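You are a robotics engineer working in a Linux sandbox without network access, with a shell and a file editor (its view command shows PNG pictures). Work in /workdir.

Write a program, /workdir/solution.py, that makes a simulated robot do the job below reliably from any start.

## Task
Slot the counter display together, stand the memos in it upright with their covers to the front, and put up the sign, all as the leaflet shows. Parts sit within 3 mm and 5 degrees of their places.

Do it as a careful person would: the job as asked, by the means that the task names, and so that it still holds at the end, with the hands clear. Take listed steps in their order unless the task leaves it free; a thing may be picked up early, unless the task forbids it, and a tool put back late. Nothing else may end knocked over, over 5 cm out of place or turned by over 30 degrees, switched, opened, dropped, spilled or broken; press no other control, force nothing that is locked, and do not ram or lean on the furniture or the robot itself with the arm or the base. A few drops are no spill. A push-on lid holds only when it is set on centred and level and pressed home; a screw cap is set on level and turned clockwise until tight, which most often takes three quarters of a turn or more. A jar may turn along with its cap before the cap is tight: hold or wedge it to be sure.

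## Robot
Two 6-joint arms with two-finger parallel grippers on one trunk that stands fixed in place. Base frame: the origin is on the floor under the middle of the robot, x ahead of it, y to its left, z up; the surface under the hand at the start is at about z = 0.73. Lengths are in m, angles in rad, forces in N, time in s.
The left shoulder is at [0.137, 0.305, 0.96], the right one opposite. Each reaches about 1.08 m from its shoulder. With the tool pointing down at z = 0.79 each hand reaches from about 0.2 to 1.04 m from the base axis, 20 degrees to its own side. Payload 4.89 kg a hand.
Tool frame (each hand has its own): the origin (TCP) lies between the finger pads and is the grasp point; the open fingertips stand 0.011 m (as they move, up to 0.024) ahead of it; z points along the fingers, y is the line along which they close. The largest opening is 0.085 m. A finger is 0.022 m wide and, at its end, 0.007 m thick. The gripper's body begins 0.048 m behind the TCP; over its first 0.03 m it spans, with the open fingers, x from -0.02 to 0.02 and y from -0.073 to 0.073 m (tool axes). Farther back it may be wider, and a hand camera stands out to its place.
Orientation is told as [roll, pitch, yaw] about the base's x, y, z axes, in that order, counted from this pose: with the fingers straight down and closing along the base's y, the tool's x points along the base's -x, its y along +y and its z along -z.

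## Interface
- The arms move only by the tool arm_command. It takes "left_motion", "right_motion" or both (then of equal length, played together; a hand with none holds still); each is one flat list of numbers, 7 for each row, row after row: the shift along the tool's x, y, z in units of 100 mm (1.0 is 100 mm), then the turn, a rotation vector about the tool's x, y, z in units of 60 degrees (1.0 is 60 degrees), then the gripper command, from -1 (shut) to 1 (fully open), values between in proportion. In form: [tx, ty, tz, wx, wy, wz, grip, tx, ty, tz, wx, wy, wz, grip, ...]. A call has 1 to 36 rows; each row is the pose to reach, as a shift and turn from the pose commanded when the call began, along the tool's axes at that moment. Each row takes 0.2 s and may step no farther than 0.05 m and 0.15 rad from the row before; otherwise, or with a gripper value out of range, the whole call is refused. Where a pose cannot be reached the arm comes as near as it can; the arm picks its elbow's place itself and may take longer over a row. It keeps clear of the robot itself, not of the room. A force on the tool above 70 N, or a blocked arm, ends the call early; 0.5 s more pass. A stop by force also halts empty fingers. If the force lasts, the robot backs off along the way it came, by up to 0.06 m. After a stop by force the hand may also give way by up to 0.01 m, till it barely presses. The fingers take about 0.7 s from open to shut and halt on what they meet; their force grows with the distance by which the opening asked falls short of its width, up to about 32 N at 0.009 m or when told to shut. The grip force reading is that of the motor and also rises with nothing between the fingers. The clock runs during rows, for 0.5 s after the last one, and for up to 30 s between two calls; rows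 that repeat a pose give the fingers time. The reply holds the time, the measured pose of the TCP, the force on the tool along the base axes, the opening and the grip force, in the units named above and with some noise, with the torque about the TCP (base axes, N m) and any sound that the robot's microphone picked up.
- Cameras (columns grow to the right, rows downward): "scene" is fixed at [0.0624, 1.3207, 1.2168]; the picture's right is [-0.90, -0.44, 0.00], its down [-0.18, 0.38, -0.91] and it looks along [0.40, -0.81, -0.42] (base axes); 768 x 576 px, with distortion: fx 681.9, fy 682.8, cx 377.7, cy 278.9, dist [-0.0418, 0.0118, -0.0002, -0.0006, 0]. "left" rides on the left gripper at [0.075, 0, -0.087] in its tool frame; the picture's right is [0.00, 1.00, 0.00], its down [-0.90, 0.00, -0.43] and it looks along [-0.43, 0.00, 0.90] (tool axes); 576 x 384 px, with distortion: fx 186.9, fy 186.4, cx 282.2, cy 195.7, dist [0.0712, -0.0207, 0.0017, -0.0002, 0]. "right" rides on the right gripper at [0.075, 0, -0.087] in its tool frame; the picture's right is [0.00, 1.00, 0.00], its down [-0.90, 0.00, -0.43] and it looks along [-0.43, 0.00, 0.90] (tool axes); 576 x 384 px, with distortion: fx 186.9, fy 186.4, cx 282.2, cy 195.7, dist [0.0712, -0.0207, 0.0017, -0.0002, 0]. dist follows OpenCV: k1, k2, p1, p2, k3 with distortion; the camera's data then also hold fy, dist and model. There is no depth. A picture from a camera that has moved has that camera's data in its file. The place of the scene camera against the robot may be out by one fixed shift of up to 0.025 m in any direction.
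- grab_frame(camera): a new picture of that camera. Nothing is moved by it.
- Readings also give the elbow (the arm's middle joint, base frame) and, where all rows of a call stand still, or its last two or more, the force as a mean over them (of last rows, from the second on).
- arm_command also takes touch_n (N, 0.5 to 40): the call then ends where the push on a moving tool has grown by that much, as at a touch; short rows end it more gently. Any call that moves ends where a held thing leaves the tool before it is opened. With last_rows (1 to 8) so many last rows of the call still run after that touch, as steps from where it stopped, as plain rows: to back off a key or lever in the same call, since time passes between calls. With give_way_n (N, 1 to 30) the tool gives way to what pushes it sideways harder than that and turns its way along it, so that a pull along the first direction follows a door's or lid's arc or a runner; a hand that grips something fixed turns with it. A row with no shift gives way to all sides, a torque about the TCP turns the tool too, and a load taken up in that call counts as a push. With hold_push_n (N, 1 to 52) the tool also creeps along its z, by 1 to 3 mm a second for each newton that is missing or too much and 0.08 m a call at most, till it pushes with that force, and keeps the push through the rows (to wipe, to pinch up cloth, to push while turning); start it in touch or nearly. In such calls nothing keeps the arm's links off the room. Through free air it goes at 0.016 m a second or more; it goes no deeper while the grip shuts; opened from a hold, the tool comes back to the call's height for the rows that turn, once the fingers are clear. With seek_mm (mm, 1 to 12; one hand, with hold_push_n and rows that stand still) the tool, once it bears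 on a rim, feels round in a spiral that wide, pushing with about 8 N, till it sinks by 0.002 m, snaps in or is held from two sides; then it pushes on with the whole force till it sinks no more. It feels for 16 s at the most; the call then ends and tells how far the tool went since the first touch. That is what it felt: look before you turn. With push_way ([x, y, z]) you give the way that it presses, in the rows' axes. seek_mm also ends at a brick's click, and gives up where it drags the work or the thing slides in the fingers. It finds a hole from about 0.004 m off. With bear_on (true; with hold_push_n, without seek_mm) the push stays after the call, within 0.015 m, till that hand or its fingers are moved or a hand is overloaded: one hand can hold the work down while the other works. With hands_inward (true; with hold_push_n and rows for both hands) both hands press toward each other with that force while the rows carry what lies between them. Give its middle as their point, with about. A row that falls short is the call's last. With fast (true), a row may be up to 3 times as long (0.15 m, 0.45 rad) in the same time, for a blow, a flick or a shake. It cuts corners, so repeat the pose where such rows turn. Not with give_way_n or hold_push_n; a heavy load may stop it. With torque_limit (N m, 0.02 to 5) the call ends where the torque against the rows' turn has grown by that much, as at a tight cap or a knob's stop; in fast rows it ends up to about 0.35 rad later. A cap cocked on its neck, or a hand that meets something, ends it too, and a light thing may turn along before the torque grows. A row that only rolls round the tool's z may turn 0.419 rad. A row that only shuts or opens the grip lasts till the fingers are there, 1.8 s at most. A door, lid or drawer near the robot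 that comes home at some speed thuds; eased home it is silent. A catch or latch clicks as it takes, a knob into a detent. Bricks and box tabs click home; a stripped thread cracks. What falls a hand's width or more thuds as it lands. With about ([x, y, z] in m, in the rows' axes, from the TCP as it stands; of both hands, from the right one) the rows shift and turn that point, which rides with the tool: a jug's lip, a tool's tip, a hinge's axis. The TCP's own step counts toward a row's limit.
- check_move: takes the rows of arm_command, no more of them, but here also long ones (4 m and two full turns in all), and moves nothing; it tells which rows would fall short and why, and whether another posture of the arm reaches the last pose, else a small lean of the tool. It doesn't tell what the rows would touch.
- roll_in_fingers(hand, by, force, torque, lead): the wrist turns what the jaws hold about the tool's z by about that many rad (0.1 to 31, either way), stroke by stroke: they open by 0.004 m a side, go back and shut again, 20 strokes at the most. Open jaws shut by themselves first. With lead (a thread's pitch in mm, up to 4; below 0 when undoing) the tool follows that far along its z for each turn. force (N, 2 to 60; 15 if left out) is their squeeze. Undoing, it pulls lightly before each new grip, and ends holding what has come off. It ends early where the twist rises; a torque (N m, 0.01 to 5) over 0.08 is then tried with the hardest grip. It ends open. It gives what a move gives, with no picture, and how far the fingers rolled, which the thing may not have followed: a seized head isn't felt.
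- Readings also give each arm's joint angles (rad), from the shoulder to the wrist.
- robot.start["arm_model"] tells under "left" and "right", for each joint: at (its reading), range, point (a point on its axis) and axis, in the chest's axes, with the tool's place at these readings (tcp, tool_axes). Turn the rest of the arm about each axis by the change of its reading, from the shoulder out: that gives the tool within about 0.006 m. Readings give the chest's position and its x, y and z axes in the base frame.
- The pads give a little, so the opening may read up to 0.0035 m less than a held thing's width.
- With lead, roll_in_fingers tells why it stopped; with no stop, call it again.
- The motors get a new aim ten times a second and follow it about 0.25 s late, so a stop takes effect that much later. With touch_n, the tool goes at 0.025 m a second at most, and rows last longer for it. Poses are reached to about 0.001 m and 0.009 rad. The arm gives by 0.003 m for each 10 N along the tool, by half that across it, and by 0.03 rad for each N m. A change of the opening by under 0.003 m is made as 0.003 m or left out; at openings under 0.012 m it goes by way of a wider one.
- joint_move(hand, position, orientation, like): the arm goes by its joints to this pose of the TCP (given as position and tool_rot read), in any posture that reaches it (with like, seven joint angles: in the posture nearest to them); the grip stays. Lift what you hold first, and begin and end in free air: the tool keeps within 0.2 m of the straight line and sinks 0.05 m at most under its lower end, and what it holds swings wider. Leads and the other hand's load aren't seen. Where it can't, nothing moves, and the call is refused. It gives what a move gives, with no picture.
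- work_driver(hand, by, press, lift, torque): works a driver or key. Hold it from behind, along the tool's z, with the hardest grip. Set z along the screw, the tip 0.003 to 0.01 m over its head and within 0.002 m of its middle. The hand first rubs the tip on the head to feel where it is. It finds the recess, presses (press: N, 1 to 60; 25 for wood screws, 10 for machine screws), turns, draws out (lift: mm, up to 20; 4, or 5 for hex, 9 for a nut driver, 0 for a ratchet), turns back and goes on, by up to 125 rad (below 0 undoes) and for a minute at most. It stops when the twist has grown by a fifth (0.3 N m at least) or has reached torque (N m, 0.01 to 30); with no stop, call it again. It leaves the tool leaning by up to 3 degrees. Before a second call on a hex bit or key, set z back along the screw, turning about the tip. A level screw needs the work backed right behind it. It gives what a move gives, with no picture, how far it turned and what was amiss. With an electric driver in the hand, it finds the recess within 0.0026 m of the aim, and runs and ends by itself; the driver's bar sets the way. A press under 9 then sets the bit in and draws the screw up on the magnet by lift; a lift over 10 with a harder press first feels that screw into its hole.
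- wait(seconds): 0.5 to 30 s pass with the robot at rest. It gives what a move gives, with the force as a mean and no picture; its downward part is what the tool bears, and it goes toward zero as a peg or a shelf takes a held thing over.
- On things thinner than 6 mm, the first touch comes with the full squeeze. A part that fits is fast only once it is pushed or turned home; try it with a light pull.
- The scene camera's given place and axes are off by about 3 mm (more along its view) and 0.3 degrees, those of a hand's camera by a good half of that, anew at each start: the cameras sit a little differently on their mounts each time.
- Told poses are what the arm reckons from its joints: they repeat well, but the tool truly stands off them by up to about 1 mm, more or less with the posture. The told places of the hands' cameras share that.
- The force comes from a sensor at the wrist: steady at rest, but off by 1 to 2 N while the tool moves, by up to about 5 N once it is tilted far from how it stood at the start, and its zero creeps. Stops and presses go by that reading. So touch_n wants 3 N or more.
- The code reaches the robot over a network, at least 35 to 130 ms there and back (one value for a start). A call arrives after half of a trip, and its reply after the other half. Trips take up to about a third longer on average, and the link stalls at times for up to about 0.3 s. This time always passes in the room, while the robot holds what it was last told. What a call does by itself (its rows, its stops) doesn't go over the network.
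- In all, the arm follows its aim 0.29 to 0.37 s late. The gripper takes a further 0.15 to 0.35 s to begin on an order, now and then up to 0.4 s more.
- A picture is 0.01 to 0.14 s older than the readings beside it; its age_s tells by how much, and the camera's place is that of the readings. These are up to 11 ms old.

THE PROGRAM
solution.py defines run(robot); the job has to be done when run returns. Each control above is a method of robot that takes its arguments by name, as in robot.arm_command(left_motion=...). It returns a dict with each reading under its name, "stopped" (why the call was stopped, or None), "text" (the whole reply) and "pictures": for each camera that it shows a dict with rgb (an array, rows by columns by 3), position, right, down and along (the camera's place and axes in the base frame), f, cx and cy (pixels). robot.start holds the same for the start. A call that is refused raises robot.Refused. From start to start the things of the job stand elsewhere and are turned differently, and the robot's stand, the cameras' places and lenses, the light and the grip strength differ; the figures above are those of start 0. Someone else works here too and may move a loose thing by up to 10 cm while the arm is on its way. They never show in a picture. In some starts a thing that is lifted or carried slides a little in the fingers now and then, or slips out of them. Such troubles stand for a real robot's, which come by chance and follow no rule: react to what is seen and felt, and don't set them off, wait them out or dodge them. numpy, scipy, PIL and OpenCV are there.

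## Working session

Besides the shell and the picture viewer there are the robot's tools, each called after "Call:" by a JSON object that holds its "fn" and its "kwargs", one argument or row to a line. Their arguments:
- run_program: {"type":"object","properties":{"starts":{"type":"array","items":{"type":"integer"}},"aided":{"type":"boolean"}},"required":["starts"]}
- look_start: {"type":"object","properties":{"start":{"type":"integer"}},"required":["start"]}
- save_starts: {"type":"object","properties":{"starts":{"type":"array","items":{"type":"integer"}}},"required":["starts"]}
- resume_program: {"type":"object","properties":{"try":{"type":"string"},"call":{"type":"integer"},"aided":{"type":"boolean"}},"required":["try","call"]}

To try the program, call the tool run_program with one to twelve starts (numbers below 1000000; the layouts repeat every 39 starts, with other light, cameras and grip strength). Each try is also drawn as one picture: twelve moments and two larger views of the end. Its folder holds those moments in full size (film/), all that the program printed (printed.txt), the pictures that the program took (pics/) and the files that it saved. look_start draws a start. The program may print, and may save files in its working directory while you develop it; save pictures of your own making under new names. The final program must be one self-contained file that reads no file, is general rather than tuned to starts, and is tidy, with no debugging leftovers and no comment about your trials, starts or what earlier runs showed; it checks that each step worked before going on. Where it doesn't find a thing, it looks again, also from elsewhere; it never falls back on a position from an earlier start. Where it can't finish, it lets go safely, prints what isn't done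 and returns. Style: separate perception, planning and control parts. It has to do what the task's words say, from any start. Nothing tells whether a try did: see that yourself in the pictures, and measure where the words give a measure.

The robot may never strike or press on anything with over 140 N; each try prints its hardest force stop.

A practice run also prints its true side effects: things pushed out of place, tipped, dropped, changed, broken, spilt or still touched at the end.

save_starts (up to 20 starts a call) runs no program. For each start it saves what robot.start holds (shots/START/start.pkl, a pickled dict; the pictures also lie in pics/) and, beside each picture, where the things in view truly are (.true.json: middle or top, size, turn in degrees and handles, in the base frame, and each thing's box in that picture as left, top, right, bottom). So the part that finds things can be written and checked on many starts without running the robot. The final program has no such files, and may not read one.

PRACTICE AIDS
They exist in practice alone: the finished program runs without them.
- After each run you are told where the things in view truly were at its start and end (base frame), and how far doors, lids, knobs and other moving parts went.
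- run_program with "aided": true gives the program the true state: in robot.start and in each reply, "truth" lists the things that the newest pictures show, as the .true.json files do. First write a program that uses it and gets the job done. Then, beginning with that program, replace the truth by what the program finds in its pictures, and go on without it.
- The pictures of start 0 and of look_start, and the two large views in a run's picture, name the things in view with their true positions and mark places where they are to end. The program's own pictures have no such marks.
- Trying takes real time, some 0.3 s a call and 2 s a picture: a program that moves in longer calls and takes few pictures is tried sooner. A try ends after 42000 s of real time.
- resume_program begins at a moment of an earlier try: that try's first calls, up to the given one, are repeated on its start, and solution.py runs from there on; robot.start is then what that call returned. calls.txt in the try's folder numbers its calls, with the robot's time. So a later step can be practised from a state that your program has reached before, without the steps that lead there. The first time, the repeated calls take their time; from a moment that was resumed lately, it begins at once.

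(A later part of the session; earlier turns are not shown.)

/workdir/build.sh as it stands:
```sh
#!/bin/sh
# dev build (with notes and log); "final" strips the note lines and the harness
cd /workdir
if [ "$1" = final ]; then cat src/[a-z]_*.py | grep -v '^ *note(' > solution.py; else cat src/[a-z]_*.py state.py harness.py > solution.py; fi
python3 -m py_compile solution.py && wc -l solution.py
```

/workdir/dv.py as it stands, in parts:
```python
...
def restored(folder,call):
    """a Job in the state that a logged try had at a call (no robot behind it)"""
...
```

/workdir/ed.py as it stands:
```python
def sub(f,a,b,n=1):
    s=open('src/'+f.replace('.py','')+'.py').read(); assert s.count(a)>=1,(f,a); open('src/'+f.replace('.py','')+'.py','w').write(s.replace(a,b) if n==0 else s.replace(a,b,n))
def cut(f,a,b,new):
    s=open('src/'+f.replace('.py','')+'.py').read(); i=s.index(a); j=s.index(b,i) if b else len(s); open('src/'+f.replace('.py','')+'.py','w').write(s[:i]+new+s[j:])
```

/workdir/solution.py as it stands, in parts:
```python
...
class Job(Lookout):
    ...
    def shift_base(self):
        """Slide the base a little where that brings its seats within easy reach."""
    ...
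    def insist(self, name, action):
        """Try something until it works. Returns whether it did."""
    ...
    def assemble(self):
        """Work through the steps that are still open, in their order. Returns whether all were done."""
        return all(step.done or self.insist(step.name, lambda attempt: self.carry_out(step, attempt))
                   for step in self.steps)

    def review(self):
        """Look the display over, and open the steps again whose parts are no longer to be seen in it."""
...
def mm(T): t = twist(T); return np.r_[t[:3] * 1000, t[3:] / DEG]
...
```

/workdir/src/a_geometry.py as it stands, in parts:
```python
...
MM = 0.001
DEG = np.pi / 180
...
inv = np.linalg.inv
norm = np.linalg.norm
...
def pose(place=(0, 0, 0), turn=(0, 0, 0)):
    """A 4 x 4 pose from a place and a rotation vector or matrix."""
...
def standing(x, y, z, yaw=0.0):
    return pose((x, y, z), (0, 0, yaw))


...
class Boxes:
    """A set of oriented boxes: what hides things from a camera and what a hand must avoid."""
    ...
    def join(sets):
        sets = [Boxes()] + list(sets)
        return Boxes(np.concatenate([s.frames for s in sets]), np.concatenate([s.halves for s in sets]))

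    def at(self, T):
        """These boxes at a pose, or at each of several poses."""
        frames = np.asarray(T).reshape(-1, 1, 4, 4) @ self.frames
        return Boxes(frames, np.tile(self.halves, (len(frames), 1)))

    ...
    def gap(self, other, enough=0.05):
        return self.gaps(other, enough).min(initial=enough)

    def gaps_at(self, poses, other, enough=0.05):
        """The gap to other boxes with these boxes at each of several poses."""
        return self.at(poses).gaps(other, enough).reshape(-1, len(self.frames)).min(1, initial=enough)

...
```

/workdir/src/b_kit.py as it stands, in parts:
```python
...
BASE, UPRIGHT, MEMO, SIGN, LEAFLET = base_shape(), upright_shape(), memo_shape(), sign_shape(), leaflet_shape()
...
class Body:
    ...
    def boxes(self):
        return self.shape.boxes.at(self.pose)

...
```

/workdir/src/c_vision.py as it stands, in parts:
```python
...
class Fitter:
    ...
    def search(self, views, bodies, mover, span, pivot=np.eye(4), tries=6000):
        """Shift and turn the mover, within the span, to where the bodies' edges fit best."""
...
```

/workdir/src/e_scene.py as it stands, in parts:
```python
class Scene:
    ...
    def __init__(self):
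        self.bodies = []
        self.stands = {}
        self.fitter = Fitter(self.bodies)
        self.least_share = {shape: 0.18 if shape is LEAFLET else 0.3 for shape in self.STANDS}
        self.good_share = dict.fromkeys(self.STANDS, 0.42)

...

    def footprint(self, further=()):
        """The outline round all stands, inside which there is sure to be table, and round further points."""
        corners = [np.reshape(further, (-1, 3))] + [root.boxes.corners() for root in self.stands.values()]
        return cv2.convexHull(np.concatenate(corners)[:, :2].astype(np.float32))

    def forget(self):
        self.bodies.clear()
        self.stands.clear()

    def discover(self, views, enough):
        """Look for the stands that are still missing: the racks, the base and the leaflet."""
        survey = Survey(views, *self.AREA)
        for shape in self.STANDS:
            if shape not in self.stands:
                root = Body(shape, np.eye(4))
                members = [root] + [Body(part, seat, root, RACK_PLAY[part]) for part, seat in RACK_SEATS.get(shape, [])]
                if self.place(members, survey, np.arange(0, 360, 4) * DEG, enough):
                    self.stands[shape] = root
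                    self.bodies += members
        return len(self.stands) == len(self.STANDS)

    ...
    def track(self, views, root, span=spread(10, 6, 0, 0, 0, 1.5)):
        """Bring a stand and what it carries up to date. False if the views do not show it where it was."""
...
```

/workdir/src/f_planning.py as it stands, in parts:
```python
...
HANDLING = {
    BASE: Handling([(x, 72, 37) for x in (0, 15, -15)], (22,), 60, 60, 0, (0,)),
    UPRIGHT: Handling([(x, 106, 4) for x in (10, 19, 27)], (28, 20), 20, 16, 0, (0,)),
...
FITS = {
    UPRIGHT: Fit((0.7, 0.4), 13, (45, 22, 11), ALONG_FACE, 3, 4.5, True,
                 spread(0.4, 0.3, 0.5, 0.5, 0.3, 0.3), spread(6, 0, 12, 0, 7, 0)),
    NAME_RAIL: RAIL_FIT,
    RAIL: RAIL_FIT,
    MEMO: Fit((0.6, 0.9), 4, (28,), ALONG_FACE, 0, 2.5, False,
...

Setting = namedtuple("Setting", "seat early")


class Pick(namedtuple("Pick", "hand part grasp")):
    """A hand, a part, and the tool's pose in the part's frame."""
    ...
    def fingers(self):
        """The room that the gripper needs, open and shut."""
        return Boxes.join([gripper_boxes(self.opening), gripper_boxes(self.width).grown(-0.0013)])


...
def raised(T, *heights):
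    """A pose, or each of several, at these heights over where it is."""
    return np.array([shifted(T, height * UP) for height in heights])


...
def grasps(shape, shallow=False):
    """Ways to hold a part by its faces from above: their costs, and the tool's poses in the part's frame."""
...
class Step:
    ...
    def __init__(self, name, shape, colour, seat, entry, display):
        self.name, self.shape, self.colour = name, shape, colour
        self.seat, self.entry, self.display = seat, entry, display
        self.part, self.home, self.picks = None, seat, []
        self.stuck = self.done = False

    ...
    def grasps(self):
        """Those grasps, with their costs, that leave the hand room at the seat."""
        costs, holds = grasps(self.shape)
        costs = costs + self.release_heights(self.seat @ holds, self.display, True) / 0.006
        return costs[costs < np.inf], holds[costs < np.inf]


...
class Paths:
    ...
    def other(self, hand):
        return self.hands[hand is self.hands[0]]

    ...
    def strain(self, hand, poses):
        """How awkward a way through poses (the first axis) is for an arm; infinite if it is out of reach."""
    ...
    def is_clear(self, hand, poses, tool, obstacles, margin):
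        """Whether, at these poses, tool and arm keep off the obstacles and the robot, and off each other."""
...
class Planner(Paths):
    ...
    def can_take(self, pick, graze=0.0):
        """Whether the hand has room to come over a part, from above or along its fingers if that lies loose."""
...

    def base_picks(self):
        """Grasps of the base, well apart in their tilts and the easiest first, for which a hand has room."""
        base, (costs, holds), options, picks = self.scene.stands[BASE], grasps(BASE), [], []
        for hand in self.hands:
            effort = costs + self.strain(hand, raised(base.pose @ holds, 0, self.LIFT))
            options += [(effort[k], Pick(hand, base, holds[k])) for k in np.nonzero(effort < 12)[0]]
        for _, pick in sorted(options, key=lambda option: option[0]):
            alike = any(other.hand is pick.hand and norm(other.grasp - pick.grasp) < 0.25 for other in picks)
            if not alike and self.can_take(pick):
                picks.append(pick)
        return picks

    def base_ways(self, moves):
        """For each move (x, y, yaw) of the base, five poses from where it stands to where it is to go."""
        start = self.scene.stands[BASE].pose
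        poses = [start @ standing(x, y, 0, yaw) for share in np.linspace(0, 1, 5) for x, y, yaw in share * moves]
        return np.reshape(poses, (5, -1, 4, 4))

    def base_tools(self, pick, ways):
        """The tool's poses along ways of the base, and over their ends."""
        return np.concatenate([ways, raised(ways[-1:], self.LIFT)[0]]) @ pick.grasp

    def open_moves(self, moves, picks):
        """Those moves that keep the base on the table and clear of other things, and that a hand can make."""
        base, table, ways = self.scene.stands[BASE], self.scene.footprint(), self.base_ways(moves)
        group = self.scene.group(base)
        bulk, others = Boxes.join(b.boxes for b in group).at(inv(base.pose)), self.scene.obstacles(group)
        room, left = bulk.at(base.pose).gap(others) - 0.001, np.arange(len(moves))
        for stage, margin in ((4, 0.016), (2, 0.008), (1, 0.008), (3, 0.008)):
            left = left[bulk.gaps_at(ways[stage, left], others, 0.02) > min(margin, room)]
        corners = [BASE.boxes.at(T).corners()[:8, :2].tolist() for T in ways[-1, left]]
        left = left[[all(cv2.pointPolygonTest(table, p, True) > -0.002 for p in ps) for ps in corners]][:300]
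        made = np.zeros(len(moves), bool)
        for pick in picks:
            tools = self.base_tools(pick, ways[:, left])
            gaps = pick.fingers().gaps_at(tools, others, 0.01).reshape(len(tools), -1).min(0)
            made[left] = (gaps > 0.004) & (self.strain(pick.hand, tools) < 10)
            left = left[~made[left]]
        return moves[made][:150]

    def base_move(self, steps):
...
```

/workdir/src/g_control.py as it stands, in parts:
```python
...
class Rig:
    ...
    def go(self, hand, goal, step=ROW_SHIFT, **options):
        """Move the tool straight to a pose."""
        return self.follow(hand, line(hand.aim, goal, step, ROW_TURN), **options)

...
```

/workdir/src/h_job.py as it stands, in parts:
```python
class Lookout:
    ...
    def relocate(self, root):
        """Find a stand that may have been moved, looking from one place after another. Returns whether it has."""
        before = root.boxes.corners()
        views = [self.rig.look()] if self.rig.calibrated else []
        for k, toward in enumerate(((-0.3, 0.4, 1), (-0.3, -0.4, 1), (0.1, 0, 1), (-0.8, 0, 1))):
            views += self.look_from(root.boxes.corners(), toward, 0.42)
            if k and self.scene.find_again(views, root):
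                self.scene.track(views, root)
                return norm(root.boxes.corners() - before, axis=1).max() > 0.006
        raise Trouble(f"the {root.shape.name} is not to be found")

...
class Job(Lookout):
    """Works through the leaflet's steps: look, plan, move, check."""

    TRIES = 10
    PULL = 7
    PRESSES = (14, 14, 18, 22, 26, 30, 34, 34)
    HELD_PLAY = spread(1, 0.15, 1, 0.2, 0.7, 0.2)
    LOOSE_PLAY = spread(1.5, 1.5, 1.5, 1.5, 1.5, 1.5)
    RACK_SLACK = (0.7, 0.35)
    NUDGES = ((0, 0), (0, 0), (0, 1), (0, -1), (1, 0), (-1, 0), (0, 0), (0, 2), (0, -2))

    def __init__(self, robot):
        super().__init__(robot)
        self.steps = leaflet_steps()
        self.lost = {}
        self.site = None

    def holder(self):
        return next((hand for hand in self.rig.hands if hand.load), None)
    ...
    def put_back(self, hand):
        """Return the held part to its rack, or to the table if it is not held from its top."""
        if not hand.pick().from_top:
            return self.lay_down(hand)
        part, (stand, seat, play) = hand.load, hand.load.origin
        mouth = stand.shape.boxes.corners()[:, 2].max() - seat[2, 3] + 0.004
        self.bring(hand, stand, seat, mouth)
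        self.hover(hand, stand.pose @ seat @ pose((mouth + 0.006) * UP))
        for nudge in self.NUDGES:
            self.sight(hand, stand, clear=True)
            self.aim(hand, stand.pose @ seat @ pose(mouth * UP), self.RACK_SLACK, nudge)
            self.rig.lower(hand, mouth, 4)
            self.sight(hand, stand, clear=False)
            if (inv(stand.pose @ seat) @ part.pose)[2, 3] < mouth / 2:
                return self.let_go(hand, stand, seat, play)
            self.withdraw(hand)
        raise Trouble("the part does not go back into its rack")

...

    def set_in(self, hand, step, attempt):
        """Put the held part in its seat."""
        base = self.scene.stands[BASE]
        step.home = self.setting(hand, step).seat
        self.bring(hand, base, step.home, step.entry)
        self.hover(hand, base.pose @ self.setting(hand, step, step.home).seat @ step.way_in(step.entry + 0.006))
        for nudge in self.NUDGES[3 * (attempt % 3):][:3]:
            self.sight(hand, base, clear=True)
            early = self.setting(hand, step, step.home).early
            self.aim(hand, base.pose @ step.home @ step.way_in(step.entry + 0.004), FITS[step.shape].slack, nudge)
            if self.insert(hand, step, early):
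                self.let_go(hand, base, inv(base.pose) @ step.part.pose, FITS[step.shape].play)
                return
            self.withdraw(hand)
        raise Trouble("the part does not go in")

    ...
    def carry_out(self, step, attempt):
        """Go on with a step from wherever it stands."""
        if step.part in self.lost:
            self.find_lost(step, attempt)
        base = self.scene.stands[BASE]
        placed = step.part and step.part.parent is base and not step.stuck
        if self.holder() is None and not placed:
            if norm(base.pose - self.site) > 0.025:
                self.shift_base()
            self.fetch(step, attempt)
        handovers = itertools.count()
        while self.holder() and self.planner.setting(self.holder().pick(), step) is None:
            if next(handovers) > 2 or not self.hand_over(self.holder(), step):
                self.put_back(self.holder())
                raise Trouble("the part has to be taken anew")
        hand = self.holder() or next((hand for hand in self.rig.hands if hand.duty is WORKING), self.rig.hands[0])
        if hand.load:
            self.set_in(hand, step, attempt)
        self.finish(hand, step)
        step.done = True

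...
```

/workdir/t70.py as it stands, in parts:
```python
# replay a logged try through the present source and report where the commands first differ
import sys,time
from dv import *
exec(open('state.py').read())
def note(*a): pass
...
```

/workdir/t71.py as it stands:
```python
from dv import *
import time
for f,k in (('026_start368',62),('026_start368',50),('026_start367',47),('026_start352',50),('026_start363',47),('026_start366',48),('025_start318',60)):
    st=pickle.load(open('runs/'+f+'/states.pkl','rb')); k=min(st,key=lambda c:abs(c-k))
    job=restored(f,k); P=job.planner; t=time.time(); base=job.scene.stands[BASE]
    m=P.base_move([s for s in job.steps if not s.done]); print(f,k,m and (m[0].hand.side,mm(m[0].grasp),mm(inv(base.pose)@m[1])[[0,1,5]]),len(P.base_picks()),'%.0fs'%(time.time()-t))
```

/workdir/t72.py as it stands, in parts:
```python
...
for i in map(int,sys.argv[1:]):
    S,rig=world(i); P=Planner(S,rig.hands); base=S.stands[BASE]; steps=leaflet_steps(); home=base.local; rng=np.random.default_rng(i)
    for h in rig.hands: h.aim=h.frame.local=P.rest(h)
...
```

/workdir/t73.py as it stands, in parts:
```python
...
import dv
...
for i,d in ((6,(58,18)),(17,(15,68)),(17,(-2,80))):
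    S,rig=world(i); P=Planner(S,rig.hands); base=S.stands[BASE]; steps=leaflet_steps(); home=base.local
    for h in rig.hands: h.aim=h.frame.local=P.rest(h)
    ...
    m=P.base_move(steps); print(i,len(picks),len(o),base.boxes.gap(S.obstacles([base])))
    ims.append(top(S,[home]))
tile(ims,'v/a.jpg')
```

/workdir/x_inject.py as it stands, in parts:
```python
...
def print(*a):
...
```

View /workdir/v/a.jpg

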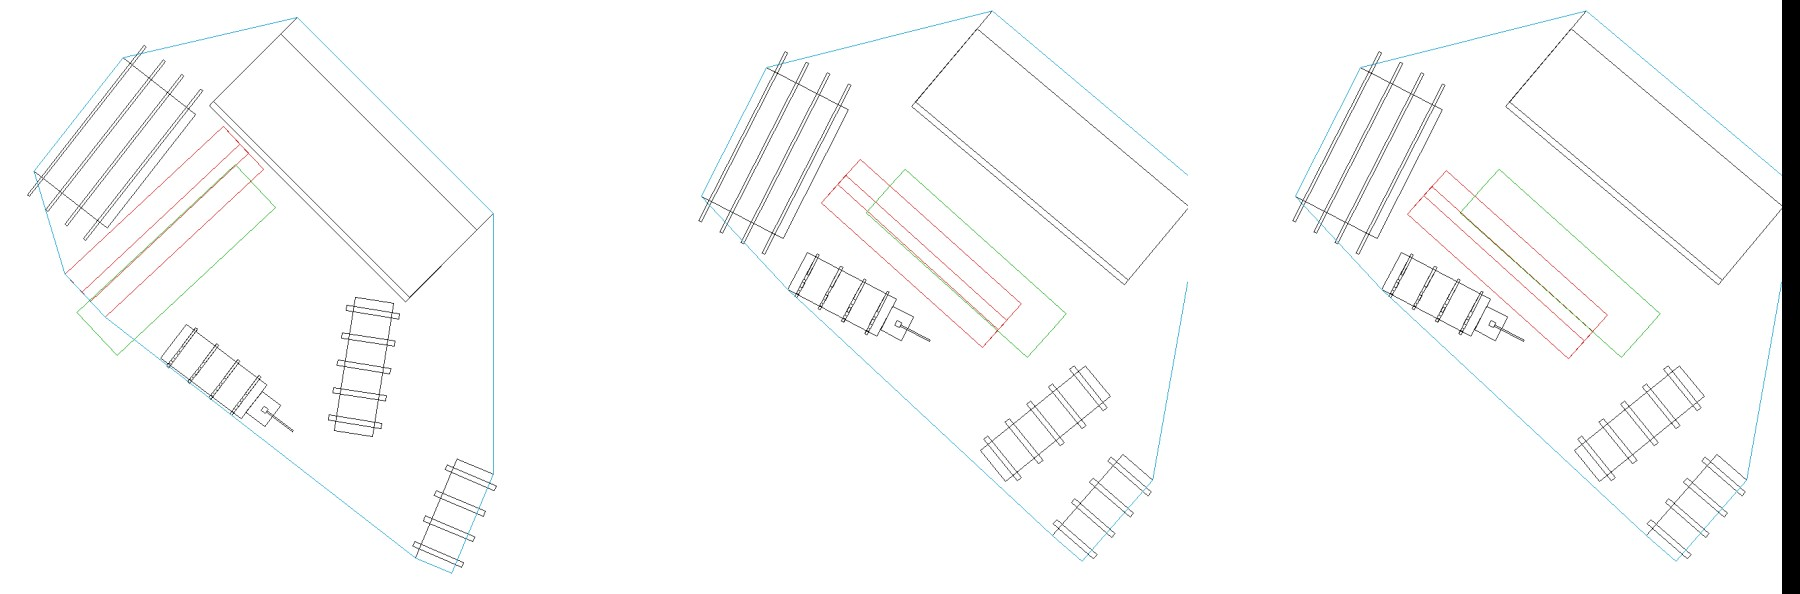

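```bash
cd /workdir && cat > e_tmp.py <<'EOF'
from ed import *
sub('f_planning', '''for x in (0, 15, -15)], (22,), 60''', '''for x in (0, 15, -15, 70, -70, 110, -110)], (22,), 60''')
cut('f_planning', '''    def base_picks(self):''', None, '''    def base_picks(self):
        """Grasps of the base, unlike each other and the easiest first, for which a hand has room."""
        base, (costs, holds), options, picks = self.scene.stands[BASE], grasps(BASE), [], []
        for hand in self.hands:
            effort = costs + self.strain(hand, raised(base.pose @ holds, 0, self.LIFT))
            options += [(effort[k], Pick(hand, base, holds[k])) for k in np.nonzero(effort < 12)[0]]
        for _, pick in sorted(options, key=lambda option: option[0]):
            apart = [norm((other.grasp - pick.grasp) * (1, 1, 1, 10)) for other in picks if other.hand is pick.hand]
            if min(apart, default=1) > 0.35 and self.can_take(pick):
                picks.append(pick)
        return picks

    def base_ways(self, moves):
        """For each move (x, y, yaw) of the base, four poses on the way to where it is to go."""
        start = self.scene.stands[BASE].pose
        poses = [start @ standing(x, y, 0, yaw) for share in (0.25, 0.5, 0.75, 1) for x, y, yaw in share * moves]
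        return np.reshape(poses, (4, -1, 4, 4))

    def base_tools(self, pick, ways):
        """The tool's poses along ways of the base, and over their ends."""
        return np.concatenate([ways, raised(ways[-1], self.LIFT)]) @ pick.grasp

    def open_moves(self, moves, picks):
        """Those moves that keep the base on the table and clear of other things, each with the first grasp for it."""
        base, table, ways = self.scene.stands[BASE], self.scene.footprint(), self.base_ways(moves)
        group = self.scene.group(base)
        bulk, others = Boxes.join(b.boxes for b in group).at(inv(base.pose)), self.scene.obstacles(group)
        room, left, found = bulk.at(base.pose).gap(others) - 0.001, np.arange(len(moves)), []
        for poses, margin in zip(ways[::-1], (0.016, 0.008, 0.008, 0.008)):
            left = left[bulk.gaps_at(poses[left], others, 0.02) > min(margin, room)]
        corners = [BASE.boxes.at(T).corners()[:8, :2].tolist() for T in ways[-1, left]]
        left = left[[all(cv2.pointPolygonTest(table, p, True) > -0.002 for p in ps) for ps in corners]][:200]
        for pick in picks:
            tools = self.base_tools(pick, ways[:, left])
            gaps = pick.fingers().gaps_at(tools, others, 0.01).reshape(len(tools), -1).min(0)
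            made = (gaps > 0.003) & (self.strain(pick.hand, tools) < 10)
            found += [(move, pick) for move in moves[left[made]]]
            left = left[~made]
        return found

    def base_move(self, steps):
        """A grasp of the base and a pose near by where the steps are easier to reach; None if it stands well."""
        base, random = self.scene.stands[BASE], np.random.default_rng(0)
        as_it_is = self.effort(steps, base.pose[None])[0]
        if as_it_is < 9:
            return None
        picks, scale, best = self.base_picks(), np.array([0.06, 0.06, 25 * DEG]), [(as_it_is, np.zeros(3), None)]
        for shrink in (1, 1, 0.5, 0.25, 0.12):
            seeds = random.choice([move for _, move, _ in best[:6]], 1500)
            found = self.open_moves(seeds + shrink * scale * random.normal(size=seeds.shape), picks)
            efforts = self.effort(steps, self.base_ways(np.array([move for move, _ in found]))[-1])
            for effort, (move, pick) in zip(efforts, found):
                size = max(norm(move[:2]) / 0.045, abs(move[2]) / (25 * DEG))
                best.append((effort + 2.5 + size + 8 * (size > 1) + abs(pick.grasp[0, 3]) / 0.03, move, pick))
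            best.sort(key=lambda entry: entry[0])
        note('base move', as_it_is, best[0][0], best[0][1] / [MM, MM, DEG])
        for _, move, pick in itertools.takewhile(lambda entry: entry[2], best):
            way, obstacles = self.base_ways(move[None])[:, 0], self.obstacles(pick.hand, self.scene.group(base))
            if self.is_clear(pick.hand, self.base_tools(pick, way), pick.fingers(), obstacles, 0.003):
                return pick, way[-1]
        return None


''')
cut('e_scene', '''    def footprint(self''', '''    def discover(''', '''    def footprint(self, further=()):
        """The outline round everywhere that a stand has stood, which is sure to be table, and round further points."""
        corners = [np.reshape(further, (-1, 3)), *self.vacated] + [b.boxes.corners() for b in self.stands.values()]
        return cv2.convexHull(np.concatenate(corners)[:, :2].astype(np.float32))

    def forget(self):
        for known in (self.bodies, self.stands, self.vacated):
            known.clear()

''')
sub('e_scene', '''        self.stands = {}
''', '''        self.stands = {}
        self.vacated = []
''')
sub('h_job', '''                self.scene.track(views, root)
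                return norm(root''', '''                self.scene.track(views, root)
                self.scene.vacated.append(before)
                return norm(root''')
EOF
python3 e_tmp.py; python3 lint.py; sed -i 's/home=base.local; rng/home=base.local; S.vacated.append(base.boxes.corners()); rng/' t72.py; sed -i 's/steps=leaflet_steps(); home=base.local$/steps=leaflet_steps(); home=base.local; S.vacated.append(base.boxes.corners())/; s/ims.append(top(S,\[home\]))/ims.append(top(S,[m[1]] if m else [])); print(m and mm(m[0].grasp))/' t73.py; export OMP_NUM_THREADS=1; ulimit -v 1500000; python3 t73.py & python3 t71.py; wait
```

```text
unused global run
attrs only stored set()
no doc __init__ 14
no doc __init__ 12
no doc __init__ 10
undefined set()
base move 57.779344892483756 15.884022706315516 [-22.84 -38.07 -24.87]
6 36 57 0.007135547312228485
[ -0.09  25.8   72.65 179.56  -0.    12.56]
base move 44.78504655962165 28.026639161491016 [-94.38  23.29  -8.32]
17 34 199 0.02693248512077992
[-110.09   25.8    72.65  179.56   -0.     12.56]
base move 42.993834630703084 34.0667044429427 [-106.25  -51.48   23.8 ]
17 4 162 0.010992671096986095
[-110.22   25.8    72.62  177.27   -0.     31.26]
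base move 50.65991517153582 27.3782695427018 [-94.77  81.87  -6.11]
026_start368 62 ('right', array([-70.  ,  25.8 ,  72.66,   0.  , 180.  ,   0.  ]), array([-94.77,  81.87,  -6.11])) 30 7s
base move 46.5655726545614 20.373799840643258 [-29.53  26.68  -8.46]
026_start368 52 ('right', array([  0.  ,  25.8 ,  72.66,   0.  , 180.  ,   0.  ]), array([-29.53,  26.68,  -8.46])) 35 7s
base move 41.07888551708236 9.397743224240315 [-23.22  34.79  23.89]
026_start367 49 ('left', array([  0.  ,  25.8 ,  72.66,   0.  , 180.  ,   0.  ]), array([-23.22,  34.79,  23.89])) 76 8s
base move 42.17507198213964 11.91527534744108 [-33.47  23.27  -2.41]
026_start352 52 ('right', array([  0.  ,  25.8 ,  72.66,   0.  , 180.  ,   0.  ]), array([-33.47,  23.27,  -2.41])) 80 9s
base move 18.427624889418247 11.77954815726003 [ -3.08 -41.29  24.58]
026_start363 49 ('right', array([  0.  ,  25.8 ,  72.66,   0.  , 180.  ,   0.  ]), array([ -3.08, -41.29,  24.58])) 40 7s
base move 42.82726273216575 17.59640596875474 [-30.65  24.28   7.42]
026_start366 50 ('left', array([ -0.18,  25.8 ,  72.63, 178.25,  -0.  ,  25.05]), array([-30.65,  24.28,   7.42])) 52 8s
base move 41.723660246180714 14.428464519581224 [  2.23 -38.59 -24.9 ]
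025_start318 62 ('left', array([  0.  ,  25.8 ,  72.66,   0.  , 180.  ,   0.  ]), array([  2.23, -38.59, -24.9 ])) 46 7s
```

```bash
cd /workdir && cat mkres.py; cat > t74.py <<'EOF'
from dv import *
job=restored('026_start368',62); P=job.planner
P.base_picks=lambda: []
print(P.base_move(job.steps))
del P.base_picks
o=P.open_moves; P.open_moves=lambda m,p: o(m*0+[1,1,0],p)
print(P.base_move(job.steps))
EOF
export OMP_NUM_THREADS=1; ulimit -v 1500000; python3 t74.py; (timeout 500 python3 t72.py 6 12 15 24 32 9 1 > o1.txt 2>&1 &) ; timeout 500 python3 t72.py 17 13 16 25 29 > o2.txt 2>&1; sleep 3; cat o1.txt o2.txt | grep -v "stands well" | cut -c1-100
```

```text
"""mkres.py folder:call ... [script.py] : solution.py that restores the state at one of these calls and runs script's go(job) (default: job.assemble())"""
import sys,pickle,glob,base64
L=[]; script='def go(job): job.assemble()\n'
for a in sys.argv[1:]:
    if a.endswith('.py'): script=open(a).read(); continue
    folder,k=a.split(':'); folder='runs/'+folder; k=int(k); st=pickle.load(open(folder+'/states.pkl','rb'))
    if k not in st: sys.exit('have '+str(sorted(st)))
    log=pickle.load(open(folder+'/log.pkl','rb')); start=log[0][2]
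    r=next(log[j][2] for j in range(k,-1,-1) if 'left_position' in log[j][2])
    L.append((st[k],{x:start[x] for x in ('arm_model','chest position')},list(r['left_position'])+list(r['right_position'])))
src=''.join(open(f).read() for f in sorted(glob.glob('src/[a-z]_*.py')))+script
src+='''
def run(robot):
    import pickle, base64
    if 'left_position' not in robot.start:
        robot.start.update(robot.wait(seconds=0.5))
    here = np.r_[robot.start['left_position'], robot.start['right_position']]
    state, model, _ = min(pickle.loads(base64.b64decode(%r)), key=lambda e: norm(here - e[2]))
    robot.start.update(model)
    job = Job(robot); _restore(job, state); go(job)
'''%base64.b64encode(pickle.dumps(L))
open('solution.py','w').write(src+open('state.py').read()+open('harness.py').read())
base move 50.65991517153582 50.65991517153582 [0. 0. 0.]
None
base move 50.65991517153582 50.65991517153582 [0. 0. 0.]
None
6 moved [-47.  50.] effort 10 -> 10 None [] 7s
6 moved [58. 18.] effort 58 -> 12 [-23. -38. -25.] [] 5s
6 moved [-82.  46.] effort 10 -> 10 None [] 7s
6 moved [-36.  87.] effort 10 -> 10 None [] 6s
12 moved [-1. 97.] effort 13 -> 8 [39. -5. 25.] [] 6s
12 moved [22. 55.] effort 19 -> 8 [ 22. -38.  25.] [] 6s
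12 moved [-36.  50.] effort 13 -> 8 [-22.  -1.  24.] [] 7s
12 moved [77.  1.] effort 23 -> 8 [ 18. -77.  41.] [] 5s
15 moved [ 44. -32.] effort 47 -> 15 [-43.  76.   8.] [] 7s
15 moved [ 43. -56.] effort 46 -> 15 [-27.  91.   9.] [] 6s
15 moved [ 66. -69.] effort 52 -> 15 [-38. 121.   6.] [] 6s
15 moved [ 39. -92.] effort 47 -> 14 [ -6. 121.   9.] [] 7s
24 moved [-34.  62.] effort 8 -> 8 None [] 1s
24 moved [ 48. -18.] effort 44 -> 14 [ 29. -33.  -0.] [] 9s
24 moved [64. 17.] effort 44 -> 14 [ 36. -26.   8.] [] 9s
24 moved [-42.  41.] effort 8 -> 8 None [] 1s
32 moved [-47.  46.] effort 13 -> 9 [ -8.  36. -21.] [] 9s
32 moved [-38. -91.] effort 19 -> 13 [ 4. 44. 20.] [] 7s
32 moved [-77. -57.] effort 15 -> 15 None [] 7s
32 moved [-49.  31.] effort 13 -> 9 [ 14.  37. -21.] [] 8s
9 moved [-34.  78.] effort 9 -> 9 None [] 7s
9 moved [-26.  83.] effort 10 -> 10 None [] 7s
9 moved [-17.  88.] effort 10 -> 10 None [] 7s
9 moved [-55.  58.] effort 9 -> 9 None [] 6s
17 moved [ 33. -48.] effort 47 -> 21 [-33.  31.  17.] [] 31s
17 moved [15. 68.] effort 45 -> 12 [-94.  25.  -9.] [] 8s
17 moved [ -4. -51.] effort 46 -> 18 [-25.  27.  22.] [] 14s
17 moved [-2. 80.] effort 43 -> 17 [-106.  -51.   24.] [] 8s
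13 moved [-38. -33.] effort 13 -> 13 None [] 6s
13 moved [-56.  -6.] effort 11 -> 11 None [] 6s
13 moved [-50. -16.] effort 12 -> 12 None [] 6s
13 moved [-91. -31.] effort 11 -> 11 None [] 6s
16 moved [-65. -29.] effort 8 -> 8 None [] 1s
16 moved [-37. -35.] effort 13 -> 6 [-18.  31.  20.] [] 7s
16 moved [-30. -50.] effort 13 -> 6 [-18.  40.  22.] [] 7s
16 moved [-50.  39.] effort 7 -> 7 None [] 1s
25 moved [27. 42.] effort 24 -> 13 [ 19. -41.  22.] [] 6s
25 moved [14. 67.] effort 22 -> 12 [ 27. -33.  13.] [] 6s
25 moved [44. 42.] effort 27 -> 13 [ 15. -42.  22.] [] 6s
25 moved [-54.  71.] effort 13 -> 13 None [] 7s
29 moved [ 39. -60.] effort 20 -> 16 [  4. -43. -25.] [] 8s
29 moved [ 62. -23.] effort 21 -> 16 [ 14. -43. -24.] [] 8s
29 moved [53. -8.] effort 21 -> 16 [ 23. -39. -21.] [] 8s
29 moved [ 30. -54.] effort 20 -> 15 [ -4. -43. -23.] [] 7s
```

```bash
cd /workdir && cat > g_tmp.py <<'EOF'
def go(job):
    if job.scene.stands[BASE].pose[1, 3] > 0:
        picks = job.planner.base_picks
        job.planner.base_picks = lambda: [p for p in picks() if abs(p.grasp[0, 3]) > 0.1]
        job.insist("base", lambda attempt: job.shift_base())
        note('base now', mm(job.scene.stands[BASE].pose))
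        return
    job.insist("base", lambda attempt: job.shift_base())
    if job.assemble() and job.insist("last look", lambda attempt: job.review()):
        job.assemble()
    job.insist("clearing away", job.clear_away)
    print([s.name for s in job.steps if not s.done])
EOF
python3 mkres.py 026_start368:62 026_start366:50 g_tmp.py && python3 -m py_compile solution.py && sed -n 62,64p runs/026_start368/calls.txt | cut -c1-100
```

```text
62 155.7 s grab_frame
63 157.5 s arm_command
64 177.9 s arm_command
```

Call:
{"fn": "resume_program", "kwargs": {
  "try": "026_start368",
  "call": 62,
  "aided": true
}}

```text
start 368: the program ran to its end; ended at 1393 s after 748 calls; force stops 0; side effects: none; picture: runs/027_start368/film.png
truly, at the start (base frame, m): display base middle [0.851, -0.114, 0.766], turned 48.0 degrees; slotted upright middle [0.832, 0.127, 0.789], turned -118.0 degrees; slotted upright middle [0.813, 0.092, 0.789], turned -118.0 degrees; slotted upright middle [0.795, 0.056, 0.789], turned -118.0 degrees; slotted upright middle [0.776, 0.021, 0.789], turned -118.0 degrees; name rail middle [0.993, 0.128, 0.756], turned -27.0 degrees; slotted rail middle [1.01, 0.16, 0.756], turned -27.0 degrees; slotted rail middle [1.026, 0.192, 0.756], turned -27.0 degrees; slotted rail middle [1.043, 0.224, 0.756], turned -27.0 degrees; pocket memo middle [0.635, -0.267, 0.799], turned -141.0 degrees; pocket memo middle [0.433, -0.279, 0.799], turned -131.0 degrees; pocket memo middle [0.582, -0.202, 0.799], turned -141.0 degrees; pocket memo middle [0.496, -0.334, 0.799], turned -131.0 degrees; pocket memo middle [0.555, -0.169, 0.799], turned -141.0 degrees; pocket memo middle [0.662, -0.299, 0.799], turned -141.0 degrees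; pocket memo middle [0.464, -0.307, 0.799], turned -131.0 degrees
truly, at the end (base frame, m): display base middle [0.786, -0.1, 0.766], turned 41.0 degrees; slotted upright middle [0.818, -0.071, 0.787], turned 42.0 degrees; slotted upright middle [0.884, -0.012, 0.787], turned 42.0 degrees; slotted upright middle [0.753, -0.129, 0.787], turned 42.0 degrees; slotted upright middle [0.687, -0.187, 0.787], turned 42.0 degrees; name rail middle [0.804, -0.121, 0.762], turned 41.0 degrees; slotted rail middle [0.779, -0.093, 0.822], turned 42.0 degrees; slotted rail middle [0.767, -0.078, 0.822], turned 41.0 degrees; slotted rail middle [0.792, -0.107, 0.792], turned 41.0 degrees; pocket memo middle [0.731, -0.172, 0.805], turned 42.0 degrees; pocket memo middle [0.785, -0.1, 0.835], turned 41.0 degrees; pocket memo middle [0.851, -0.042, 0.835], turned 41.0 degrees; pocket memo middle [0.706, -0.144, 0.865], turned 41.0 degrees; pocket memo middle [0.797, -0.114, 0.805], turned 42.0 degrees; pocket memo middle [0.864, -0.055, 0.805], turned 41.0 degrees; pocket memo middle [0.719, -0.159, 0.835], turned 42.0 degrees
[]
```

Call:
{"fn": "resume_program", "kwargs": {
  "try": "026_start366",
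  "call": 50,
  "aided": true
}}

```text
start 366: the program ran to its end; ended at 149 s after 15 calls; force stops 0; side effects: none; picture: runs/028_start366/film.png
truly, at the start (base frame, m): display base middle [0.874, 0.03, 0.766], turned 39.0 degrees; slotted upright middle [0.815, 0.149, 0.789], turned -159.0 degrees; slotted upright middle [0.778, 0.134, 0.789], turned -159.0 degrees; slotted upright middle [0.74, 0.12, 0.789], turned -159.0 degrees; slotted upright middle [0.703, 0.106, 0.789], turned -159.0 degrees; name rail middle [1.032, 0.198, 0.756], turned -31.0 degrees; slotted rail middle [1.05, 0.229, 0.756], turned -31.0 degrees; slotted rail middle [1.069, 0.26, 0.756], turned -31.0 degrees; slotted rail middle [1.087, 0.291, 0.756], turned -31.0 degrees; pocket memo middle [0.72, -0.173, 0.799], turned -137.0 degrees; pocket memo middle [0.598, -0.196, 0.799], turned -166.0 degrees; pocket memo middle [0.663, -0.111, 0.799], turned -137.0 degrees; pocket memo middle [0.618, -0.278, 0.799], turned -166.0 degrees; pocket memo middle [0.634, -0.081, 0.799], turned -137.0 degrees; pocket memo middle [0.749, -0.203, 0.799], turned -137.0 degrees; pocket memo middle [0.608, -0.237, 0.799], turned -166.0 degrees
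truly, at the end (base frame, m): display base middle [0.837, 0.031, 0.766], turned 44.0 degrees; slotted upright middle [0.815, 0.149, 0.789], turned -159.0 degrees; slotted upright middle [0.778, 0.134, 0.789], turned -159.0 degrees; slotted upright middle [0.74, 0.12, 0.789], turned -159.0 degrees; slotted upright middle [0.703, 0.106, 0.789], turned -159.0 degrees; name rail middle [1.032, 0.198, 0.756], turned -31.0 degrees; slotted rail middle [1.05, 0.229, 0.756], turned -31.0 degrees; slotted rail middle [1.069, 0.26, 0.756], turned -31.0 degrees; slotted rail middle [1.087, 0.291, 0.756], turned -31.0 degrees; pocket memo middle [0.72, -0.173, 0.799], turned -137.0 degrees; pocket memo middle [0.598, -0.196, 0.799], turned -166.0 degrees; pocket memo middle [0.663, -0.111, 0.799], turned -137.0 degrees; pocket memo middle [0.618, -0.278, 0.799], turned -166.0 degrees; pocket memo middle [0.634, -0.081, 0.799], turned -137.0 degrees; pocket memo middle [0.749, -0.203, 0.799], turned -137.0 degrees; pocket memo middle [0.608, -0.237, 0.799], turned -166.0 degrees
```

```bash
cd /workdir && cut -c1-200 runs/028_start366/notes.txt; head -8 runs/027_start368/notes.txt | cut -c1-200; for s in 346 358 366 369 355; do echo "-- $s"; grep -B3 -A1 "TROUBLE" runs/026_start$s/notes.txt | cut -c1-190; done
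```

```text
[0] STATE 
[0] base move 42.83 21.36 [-29.11  26.34   6.22]
[0] shift left [-110.     25.8    72.66    0.    180.      0.  ] [-29.11  26.34   0.     0.     0.     6.22]
[3] track base 0.84 395 [-0.75  1.25  0.03] | 0.84 395 [-0. -0.  0.]
[3] stands 0.75/226 0.75/738 0.85/212 0.58/1431 0.81/664 0.63/77
[5] track base 0.81 270 [0.32 0.13 0.01] | 0.81 270 [ 0.  -0.   0.1]
[7] settle 0 0.45
[8] gripped 36.90 [-0.4  0.1  1.1] [-0.66 -0.12 -0.44  0.   -0.11  0.14]
[15] track base 0.86 451 [-0.01  0.11 -0.31] | 0.83 276 [-0.2 -0.   0.2] | 0.91 175 [-0.5  0.1 -1.3]
[15] base now [836.67  31.99 730.     0.    -0.    44.26]
[15] real 30.16 cpu 8.04
[0] STATE 
[0] base move 50.66 27.38 [-94.77  81.87  -6.11]
[0] shift right [-70.    25.8   72.66   0.   180.     0.  ] [-94.77  81.87   0.     0.     0.    -6.11]
[3] track base 0.88 405 [-0.32 -0.33  0.08] | 0.88 405 [ 0.  0. -0.]
[3] stands 0.82/95 0.86/621 0.85/642 0.63/752 0.85/727 0.44/177
[5] track base 0.88 279 [-0.22 -0.24 -0.01] | 0.88 279 [ 0.   0.1 -0.2]
[8] settle 1 0.26
[9] gripped 36.80 [-1.1  1.3  0.1] [-0.22  0.13  0.26 -0.17  0.   -0.07]
-- 346
[294] stands 0.29/340 0.53/589 0.64/371 0.57/755 0.65/2932 0.29/265
[300] place rail rack 0.45/0.69(1046,106,-23) 0.34/0.63(1020,117,-23) 0.31/0.58(997,128,-23) 0.33/0.56(1069,96,-23) 0.31/0.53(965,142,-23) 0.27/0.52(1058,134,-23)
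[300] track rail rack 0.63 765 [-0.6   0.89  0.2 ] | 0.57 829 [0.8 1.5 2. ] | 0.44 893 [-0.7 -0.6  2.3] | 0.52 733 [-0.1 -1.3  1.6]
[300] TROUBLE name rail the rail rack was hard to see
[300] STATE 
-- 358
[341] lost rail rack 0.37 183
[346] place rail rack 0.57/0.69(1028,180,-68) 0.46/0.57(1008,229,-67) 0.43/0.55(996,260,-68) 0.21/0.51(939,167,-67) 0.20/0.49(933,219,-68) 0.32/0.48(1062,193,-68)
[346] track rail rack 0.53 836 [ 0.36 -1.62 -0.22] | 0.76 604 [-0.1  0.2 -1.1] | 0.36 660 [ 1.9  0.8 -0.3] | 0.42 651 [ 0.   0.4 -2.5]
[346] TROUBLE rail 2 the rail rack was hard to see
[346] STATE 
-- 366
[418] stands 0.46/273 0.28/269 0.05/3 0.59/724 0.67/1004 0.46/71
[425] place long memo rack 0.75/0.66(692,-141,43) 0.57/0.60(663,-111,43) 0.44/0.52(633,-81,43) 0.60/0.51(720,-172,43) 0.33/0.46(694,-148,30) 0.32/0.44(697,-121,56)
[425] track long memo rack 0.79 1152 [-0.25  0.1   0.16] | 0.00 0 [ 0. -0.  0.] | 0.74 440 [-0.8 -0.3  1.9] | 0.83 712 [-0.1 -0.4  1.1]
[425] TROUBLE rail 3 the long memo rack was hard to see
[425] STATE 
-- 369
[398] gripped 4.00 [-1.9  0.7 -0.2] [-0.16  0.03 -0.05  0.15 -0.11  0.31]
[400] track rail rack 0.84 182 [-0.13 -0.03  0.11] | 0.84 182 [-0.   0.  -0.1]
[400] lifted [-1.4  0.6 -1.1] 0.83 176 0.84 182
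[401] TROUBLE rail 3 the rail has left the fingers
[401] STATE 
--
[525] track base 0.72 2275 [-0.04  0.25  0.01] | 0.75 624 [-0.3 -0.2  0.2] | 0.75 1577 [-0.3  1.5 -0.3] | 0.72 1541 [ 1.2 -0.1 -1.6]
[525] locate rail 0.68 0.64 0.17 0.60 0.64 0.60 [ 0.24 -0.14  0.1  -0.26 -0.02 -0.  ] 0.60/93 0.65/213 0.75/192
[525] sits rail 0.68 [ 1.06 -0.66 19.39] 19.78 [-0.32  0.15 -0.  ]
[525] TROUBLE rail 3 the part does not sit in its place
[525] STATE 
-- 355
[728] gripped 8.00 [-0.5  0.1 -0.2] [-0.13  0.52  0.77  0.11  0.11 -0.23]
[730] track long memo rack 0.72 181 [ 0.01 -0.25  0.06] | 0.72 181 [ 0.  -0.   0.1]
[730] lifted [ 0.2  0.2 -0.2] 0.74 182 0.72 181
[731] TROUBLE purple memo of row 3 the memo has left the fingers
[731] STATE 
```

```bash
cd /workdir && awk -F'[][]' '$2>=401 && $2<=600' runs/026_start369/notes.txt | grep -v "track\|stands\|settle\|STATE\|held\|locate" | cut -c1-170
```

```text
[401] TROUBLE rail 3 the rail has left the fingers
[401] DROP rail [1008.24  207.57  842.39    0.39   -0.07  -55.45]
[420] fallen rail 0.40 0.40 0.39 0.39 0.39 | 0.48/0.40 0.42/0.40 0.32/0.40 0.38/0.40 0.38/0.39 0.32/0.40 0.42/0.40 0.48/0.39 0.47/0.39 0.40/0.38 0.30/0.38 0.37/0.39
[420] lost part 0.40 0.58 [983.75 180.76 753.95 -49.56  26.05 -51.01]
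[420] == rail 3 left [-15.82   0.    50.82   0.   156.    -0.  ]
[426] lean [-0.   -0.07  0.    0.27  0.   -0.11]
[429] gripped 4.00 [-2.1 -0.2 -0.7] [-0.55 -0.01 -0.06  0.11 -0.01 -0.15]
[431] lifted [-1.4 -0.2 -1. ] 0.82 258 0.77 256
[433] watcher None
[439] aimed (0, -1) [-0.21 -0.44  0.26  0.03  0.14 -0.05]
[442] slid 28.00 [-0.29 -0.75 28.61 -0.01  0.11 -0.09] [-0.9  0.8  2.3] 0.89
[445] slid 14.00 [ 0.03 -0.72 18.37 -0.05  0.09 -0.06] [-1.3  2.3 10.2] 0.30
[448] slid 14.00 [ 0.02 -0.78 18.38  0.1   0.08 -0.06] [-2.2  2.8 16.7] 0.49
[450] watcher None
[452] sits rail 0.76 [ 0.21 -0.59 18.5 ] 18.82 [-0.11  0.13 -0.01]
[455] stopped stopped in row 12 (left hand): the force on the tool changed by as much as was asked; the commanded pose now lies on the row's line, as far along as the too
[455] rub 19.33
[457] pressed left 14 at -28.58 felt 18.93 [ 0.5  0.6 -1.3]
[458] watcher [-138.15  123.74  203.85]
[462] sits rail 0.68 [ 1.79 -0.36 19.59] 19.65 [-0.62  0.02 -0.01]
[465] stopped stopped in row 14 (left hand): the force on the tool changed by as much as was asked; the commanded pose now lies on the row's line, as far along as the too
[465] rub 19.64
[467] pressed left 14 at 0.00 felt 19.54 [-0.6  0.  -0.5]
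[471] sits rail 0.68 [ 0.58 -0.34 19.73] 19.91 [-0.68  0.06 -0.02]
[474] stopped stopped in row 15 (left hand): the force on the tool changed by as much as was asked; the commanded pose now lies on the row's line, as far along as the too
[474] rub 19.40
[476] pressed left 18 at -17.58 felt 19.00 [-0.4  0.3 -0.5]
[480] sits rail 0.67 [ 1.08 -0.37 19.62] 19.86 [-0.7   0.09 -0.03]
[483] stopped stopped in row 18 (left hand): the force on the tool changed by as much as was asked; the commanded pose now lies on the row's line, as far along as the too
[483] rub 19.40
[485] pressed left 22 at -17.58 felt 18.90 [-0.1  0.7 -0.5]
[489] sits rail 0.67 [ 0.94 -0.42 19.54] 19.85 [-0.68  0.12 -0.03]
[492] stopped stopped in row 19 (left hand): the force on the tool changed by as much as was asked; the commanded pose now lies on the row's line, as far along as the too
[492] rub 19.30
[494] pressed left 26 at -28.58 felt 18.90 [ 0.9  0.2 -0.4]
[498] sits rail 0.68 [ 0.99 -0.55 19.47] 19.77 [-0.55  0.11 -0.01]
[501] stopped stopped in row 20 (left hand): the force on the tool changed by as much as was asked; the commanded pose now lies on the row's line, as far along as the too
[501] rub 19.50
[503] pressed left 30 at -17.58 felt 18.80 [-0.1  1.   0.5]
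[507] sits rail 0.69 [ 0.9  -0.49 19.56] 20.00 [-0.57  0.17 -0.03]
[510] stopped stopped in row 21 (left hand): the force on the tool changed by as much as was asked; the commanded pose now lies on the row's line, as far along as the too
[510] rub 19.50
[512] pressed left 34 at -28.58 felt 19.00 [ 0.2 -0.1  2.2]
[516] sits rail 0.68 [ 1.37 -0.56 19.5 ] 19.86 [-0.38  0.14 -0.01]
[519] stopped stopped in row 21 (left hand): the force on the tool changed by as much as was asked; the commanded pose now lies on the row's line, as far along as the too
[519] rub 19.31
[521] pressed left 34 at -28.58 felt 18.81 [0.1 0.3 2.8]
[525] sits rail 0.68 [ 1.06 -0.66 19.39] 19.78 [-0.32  0.15 -0.  ]
[525] TROUBLE rail 3 the part does not sit in its place
[527] == rail 3 right [  0.     0.    47.85   0.   180.     0.  ]
[533] lean [-0.02 -0.12 -0.    0.16 -0.01  0.05]
[539] gripped 4.00 [-1.2  1.1 -0.1] [-0.28  0.34 -0.18  0.31  0.26 -0.  ]
[541] lifted [-0.2 -0.5 -1.4] 0.79 770 0.77 741
[542] watcher [ -79.59 -152.25  153.62]
[556] aimed (0, 0) [ 0.11  0.32  0.01  0.   -0.11 -0.11]
[560] slid 28.00 [ 0.07  0.6  28.54  0.48  0.02  0.15] [0.1 0.  0.7] 0.63
[564] slid 12.00 [ 0.21  0.54 14.53  0.09  1.2   0.2 ] [-1.4 -1.9  3.1] 2.67
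[569] sits rail 0.78 [ 1.08  0.17 10.  ] 17.03 [0.02 2.79 0.23]
[573] pressed right 14 at -105.58 felt -0.18 [-2.3 -0.9 11.1]
[577] sits rail 0.77 [0.31 0.02 0.26] 0.39 [-1.93 -0.02  0.03]
[577] == orange memo of row 1 right [  -0.07    0.    125.96   -0.   -176.     -0.  ]
[583] lean [ 0.36 -0.06 -0.   -0.21  0.01 -0.22]
[588] gripped 8.00 [ 0.1 -0.8  0. ] [ 0.53 -0.31  0.39  0.22 -0.    0.13]
[590] lifted [-0.3 -0.2 -1.2] 0.84 368 0.84 417
[591] watcher [ -48.25 -242.72  205.21]
```

```bash
cd /workdir && python3 - <<'EOF'
import glob,re,collections
C=collections.Counter()
for f in sorted(glob.glob('runs/02[1-7]*/notes.txt')):
    seq=[];name=None
    def flush():
        if seq: C[len(seq)]+=1
        if len(seq)>=3: print(f[5:-10],name,seq)
    for l in open(f):
        if '] == ' in l or 'TROUBLE' in l:
            flush(); seq=[]; name=l.split('] ')[1][:16] if '==' in l else name
        m=re.search(r'pressed \w+ (\d+) at (\S+) felt (\S+)',l)
        if m: seq.append((int(m[1]),round(float(m[3]),1)))
    flush()
print(C)
EOF
```

```text
024_start124 == rail 2 left [ [(14, 19.3), (14, 19.5), (18, 19.3), (22, 19.3), (26, 19.3), (30, 19.2), (34, 19.2), (34, 19.2)]
024_start124 == rail 2 right  [(14, 19.4), (14, 19.1), (18, 19.0), (22, 18.7), (26, 18.9), (30, 18.8), (34, 19.0), (34, 19.2)]
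026_start369 == rail 3 left [ [(14, 18.9), (14, 19.5), (18, 19.0), (22, 18.9), (26, 18.9), (30, 18.8), (34, 19.0), (34, 18.8)]
Counter({1: 206, 2: 11, 8: 3})
```

```bash
cd /workdir && cat > e_tmp.py <<'EOF'
from ed import *
sub('h_job', '''    NUDGES = ((0, 0), (0, 0), (0, 1), (0, -1), (1, 0), (-1, 0), (0, 0), (0, 2), (0, -2))
''', '')
sub('f_planning', '''
Setting = namedtuple''', '''# Where a part is aimed, along and through its face, each further time that it has not gone into a slot.
NUDGES = ((0, 0), (0, 0), (0, 1), (0, -1), (1, 0), (-1, 0), (0, 0), (0, 2), (0, -2))

Setting = namedtuple''')
sub('f_planning', '''        self.part, self.home, self.picks = None, seat, []
''', '''        self.part, self.home, self.picks, self.nudges = None, seat, [], itertools.cycle(NUDGES)
''')
sub('h_job', '''for nudge in self.NUDGES:''', '''for nudge in NUDGES:''')
sub('h_job', '''    def set_in(self, hand, step, attempt):
        """Put the held part in its seat."""
        base = self.scene.stands[BASE]
''', '''    def set_in(self, hand, step):
        """Put the held part in its seat."""
        base, fit = self.scene.stands[BASE], FITS[step.shape]
''')
sub('h_job', '''        for nudge in self.NUDGES[3 * (attempt % 3):][:3]:
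''', '''        for _ in range(3):
''')
sub('h_job', '''step.entry + 0.004), FITS[step.shape].slack, nudge)''', '''step.entry + 0.004), fit.slack, next(step.nudges))''')
sub('h_job', '''inv(base.pose) @ step.part.pose, FITS[step.shape].play)''', '''inv(base.pose) @ step.part.pose, fit.play)''')
sub('h_job', '''self.set_in(hand, step, attempt)''', '''self.set_in(hand, step)''')
EOF
python3 e_tmp.py; python3 lint.py; grep -n "set_in\|NUDGES\|hand_to" x_inject.py; ./build.sh; rm -rf src_v12; cp -r src src_v12; export OMP_NUM_THREADS=1; ulimit -v 1800000; (timeout 560 python3 t70.py 026_start354 2>&1 | tail -3) & (timeout 560 python3 t70.py 026_start355 2>&1 | tail -3); wait
```

```text
unused global run
attrs only stored set()
no doc __init__ 14
no doc __init__ 12
no doc __init__ 10
undefined set()
2625 solution.py
purple memo of row 3: the memo has left the fingers
differs at 771 of 833 arm_command arm_command {'left_motion': (7,)} {'left_motion': (7,)}
reached 770 of 833 90.91510486602783
The display is complete.
reached 780 of 781 95.37322068214417
```

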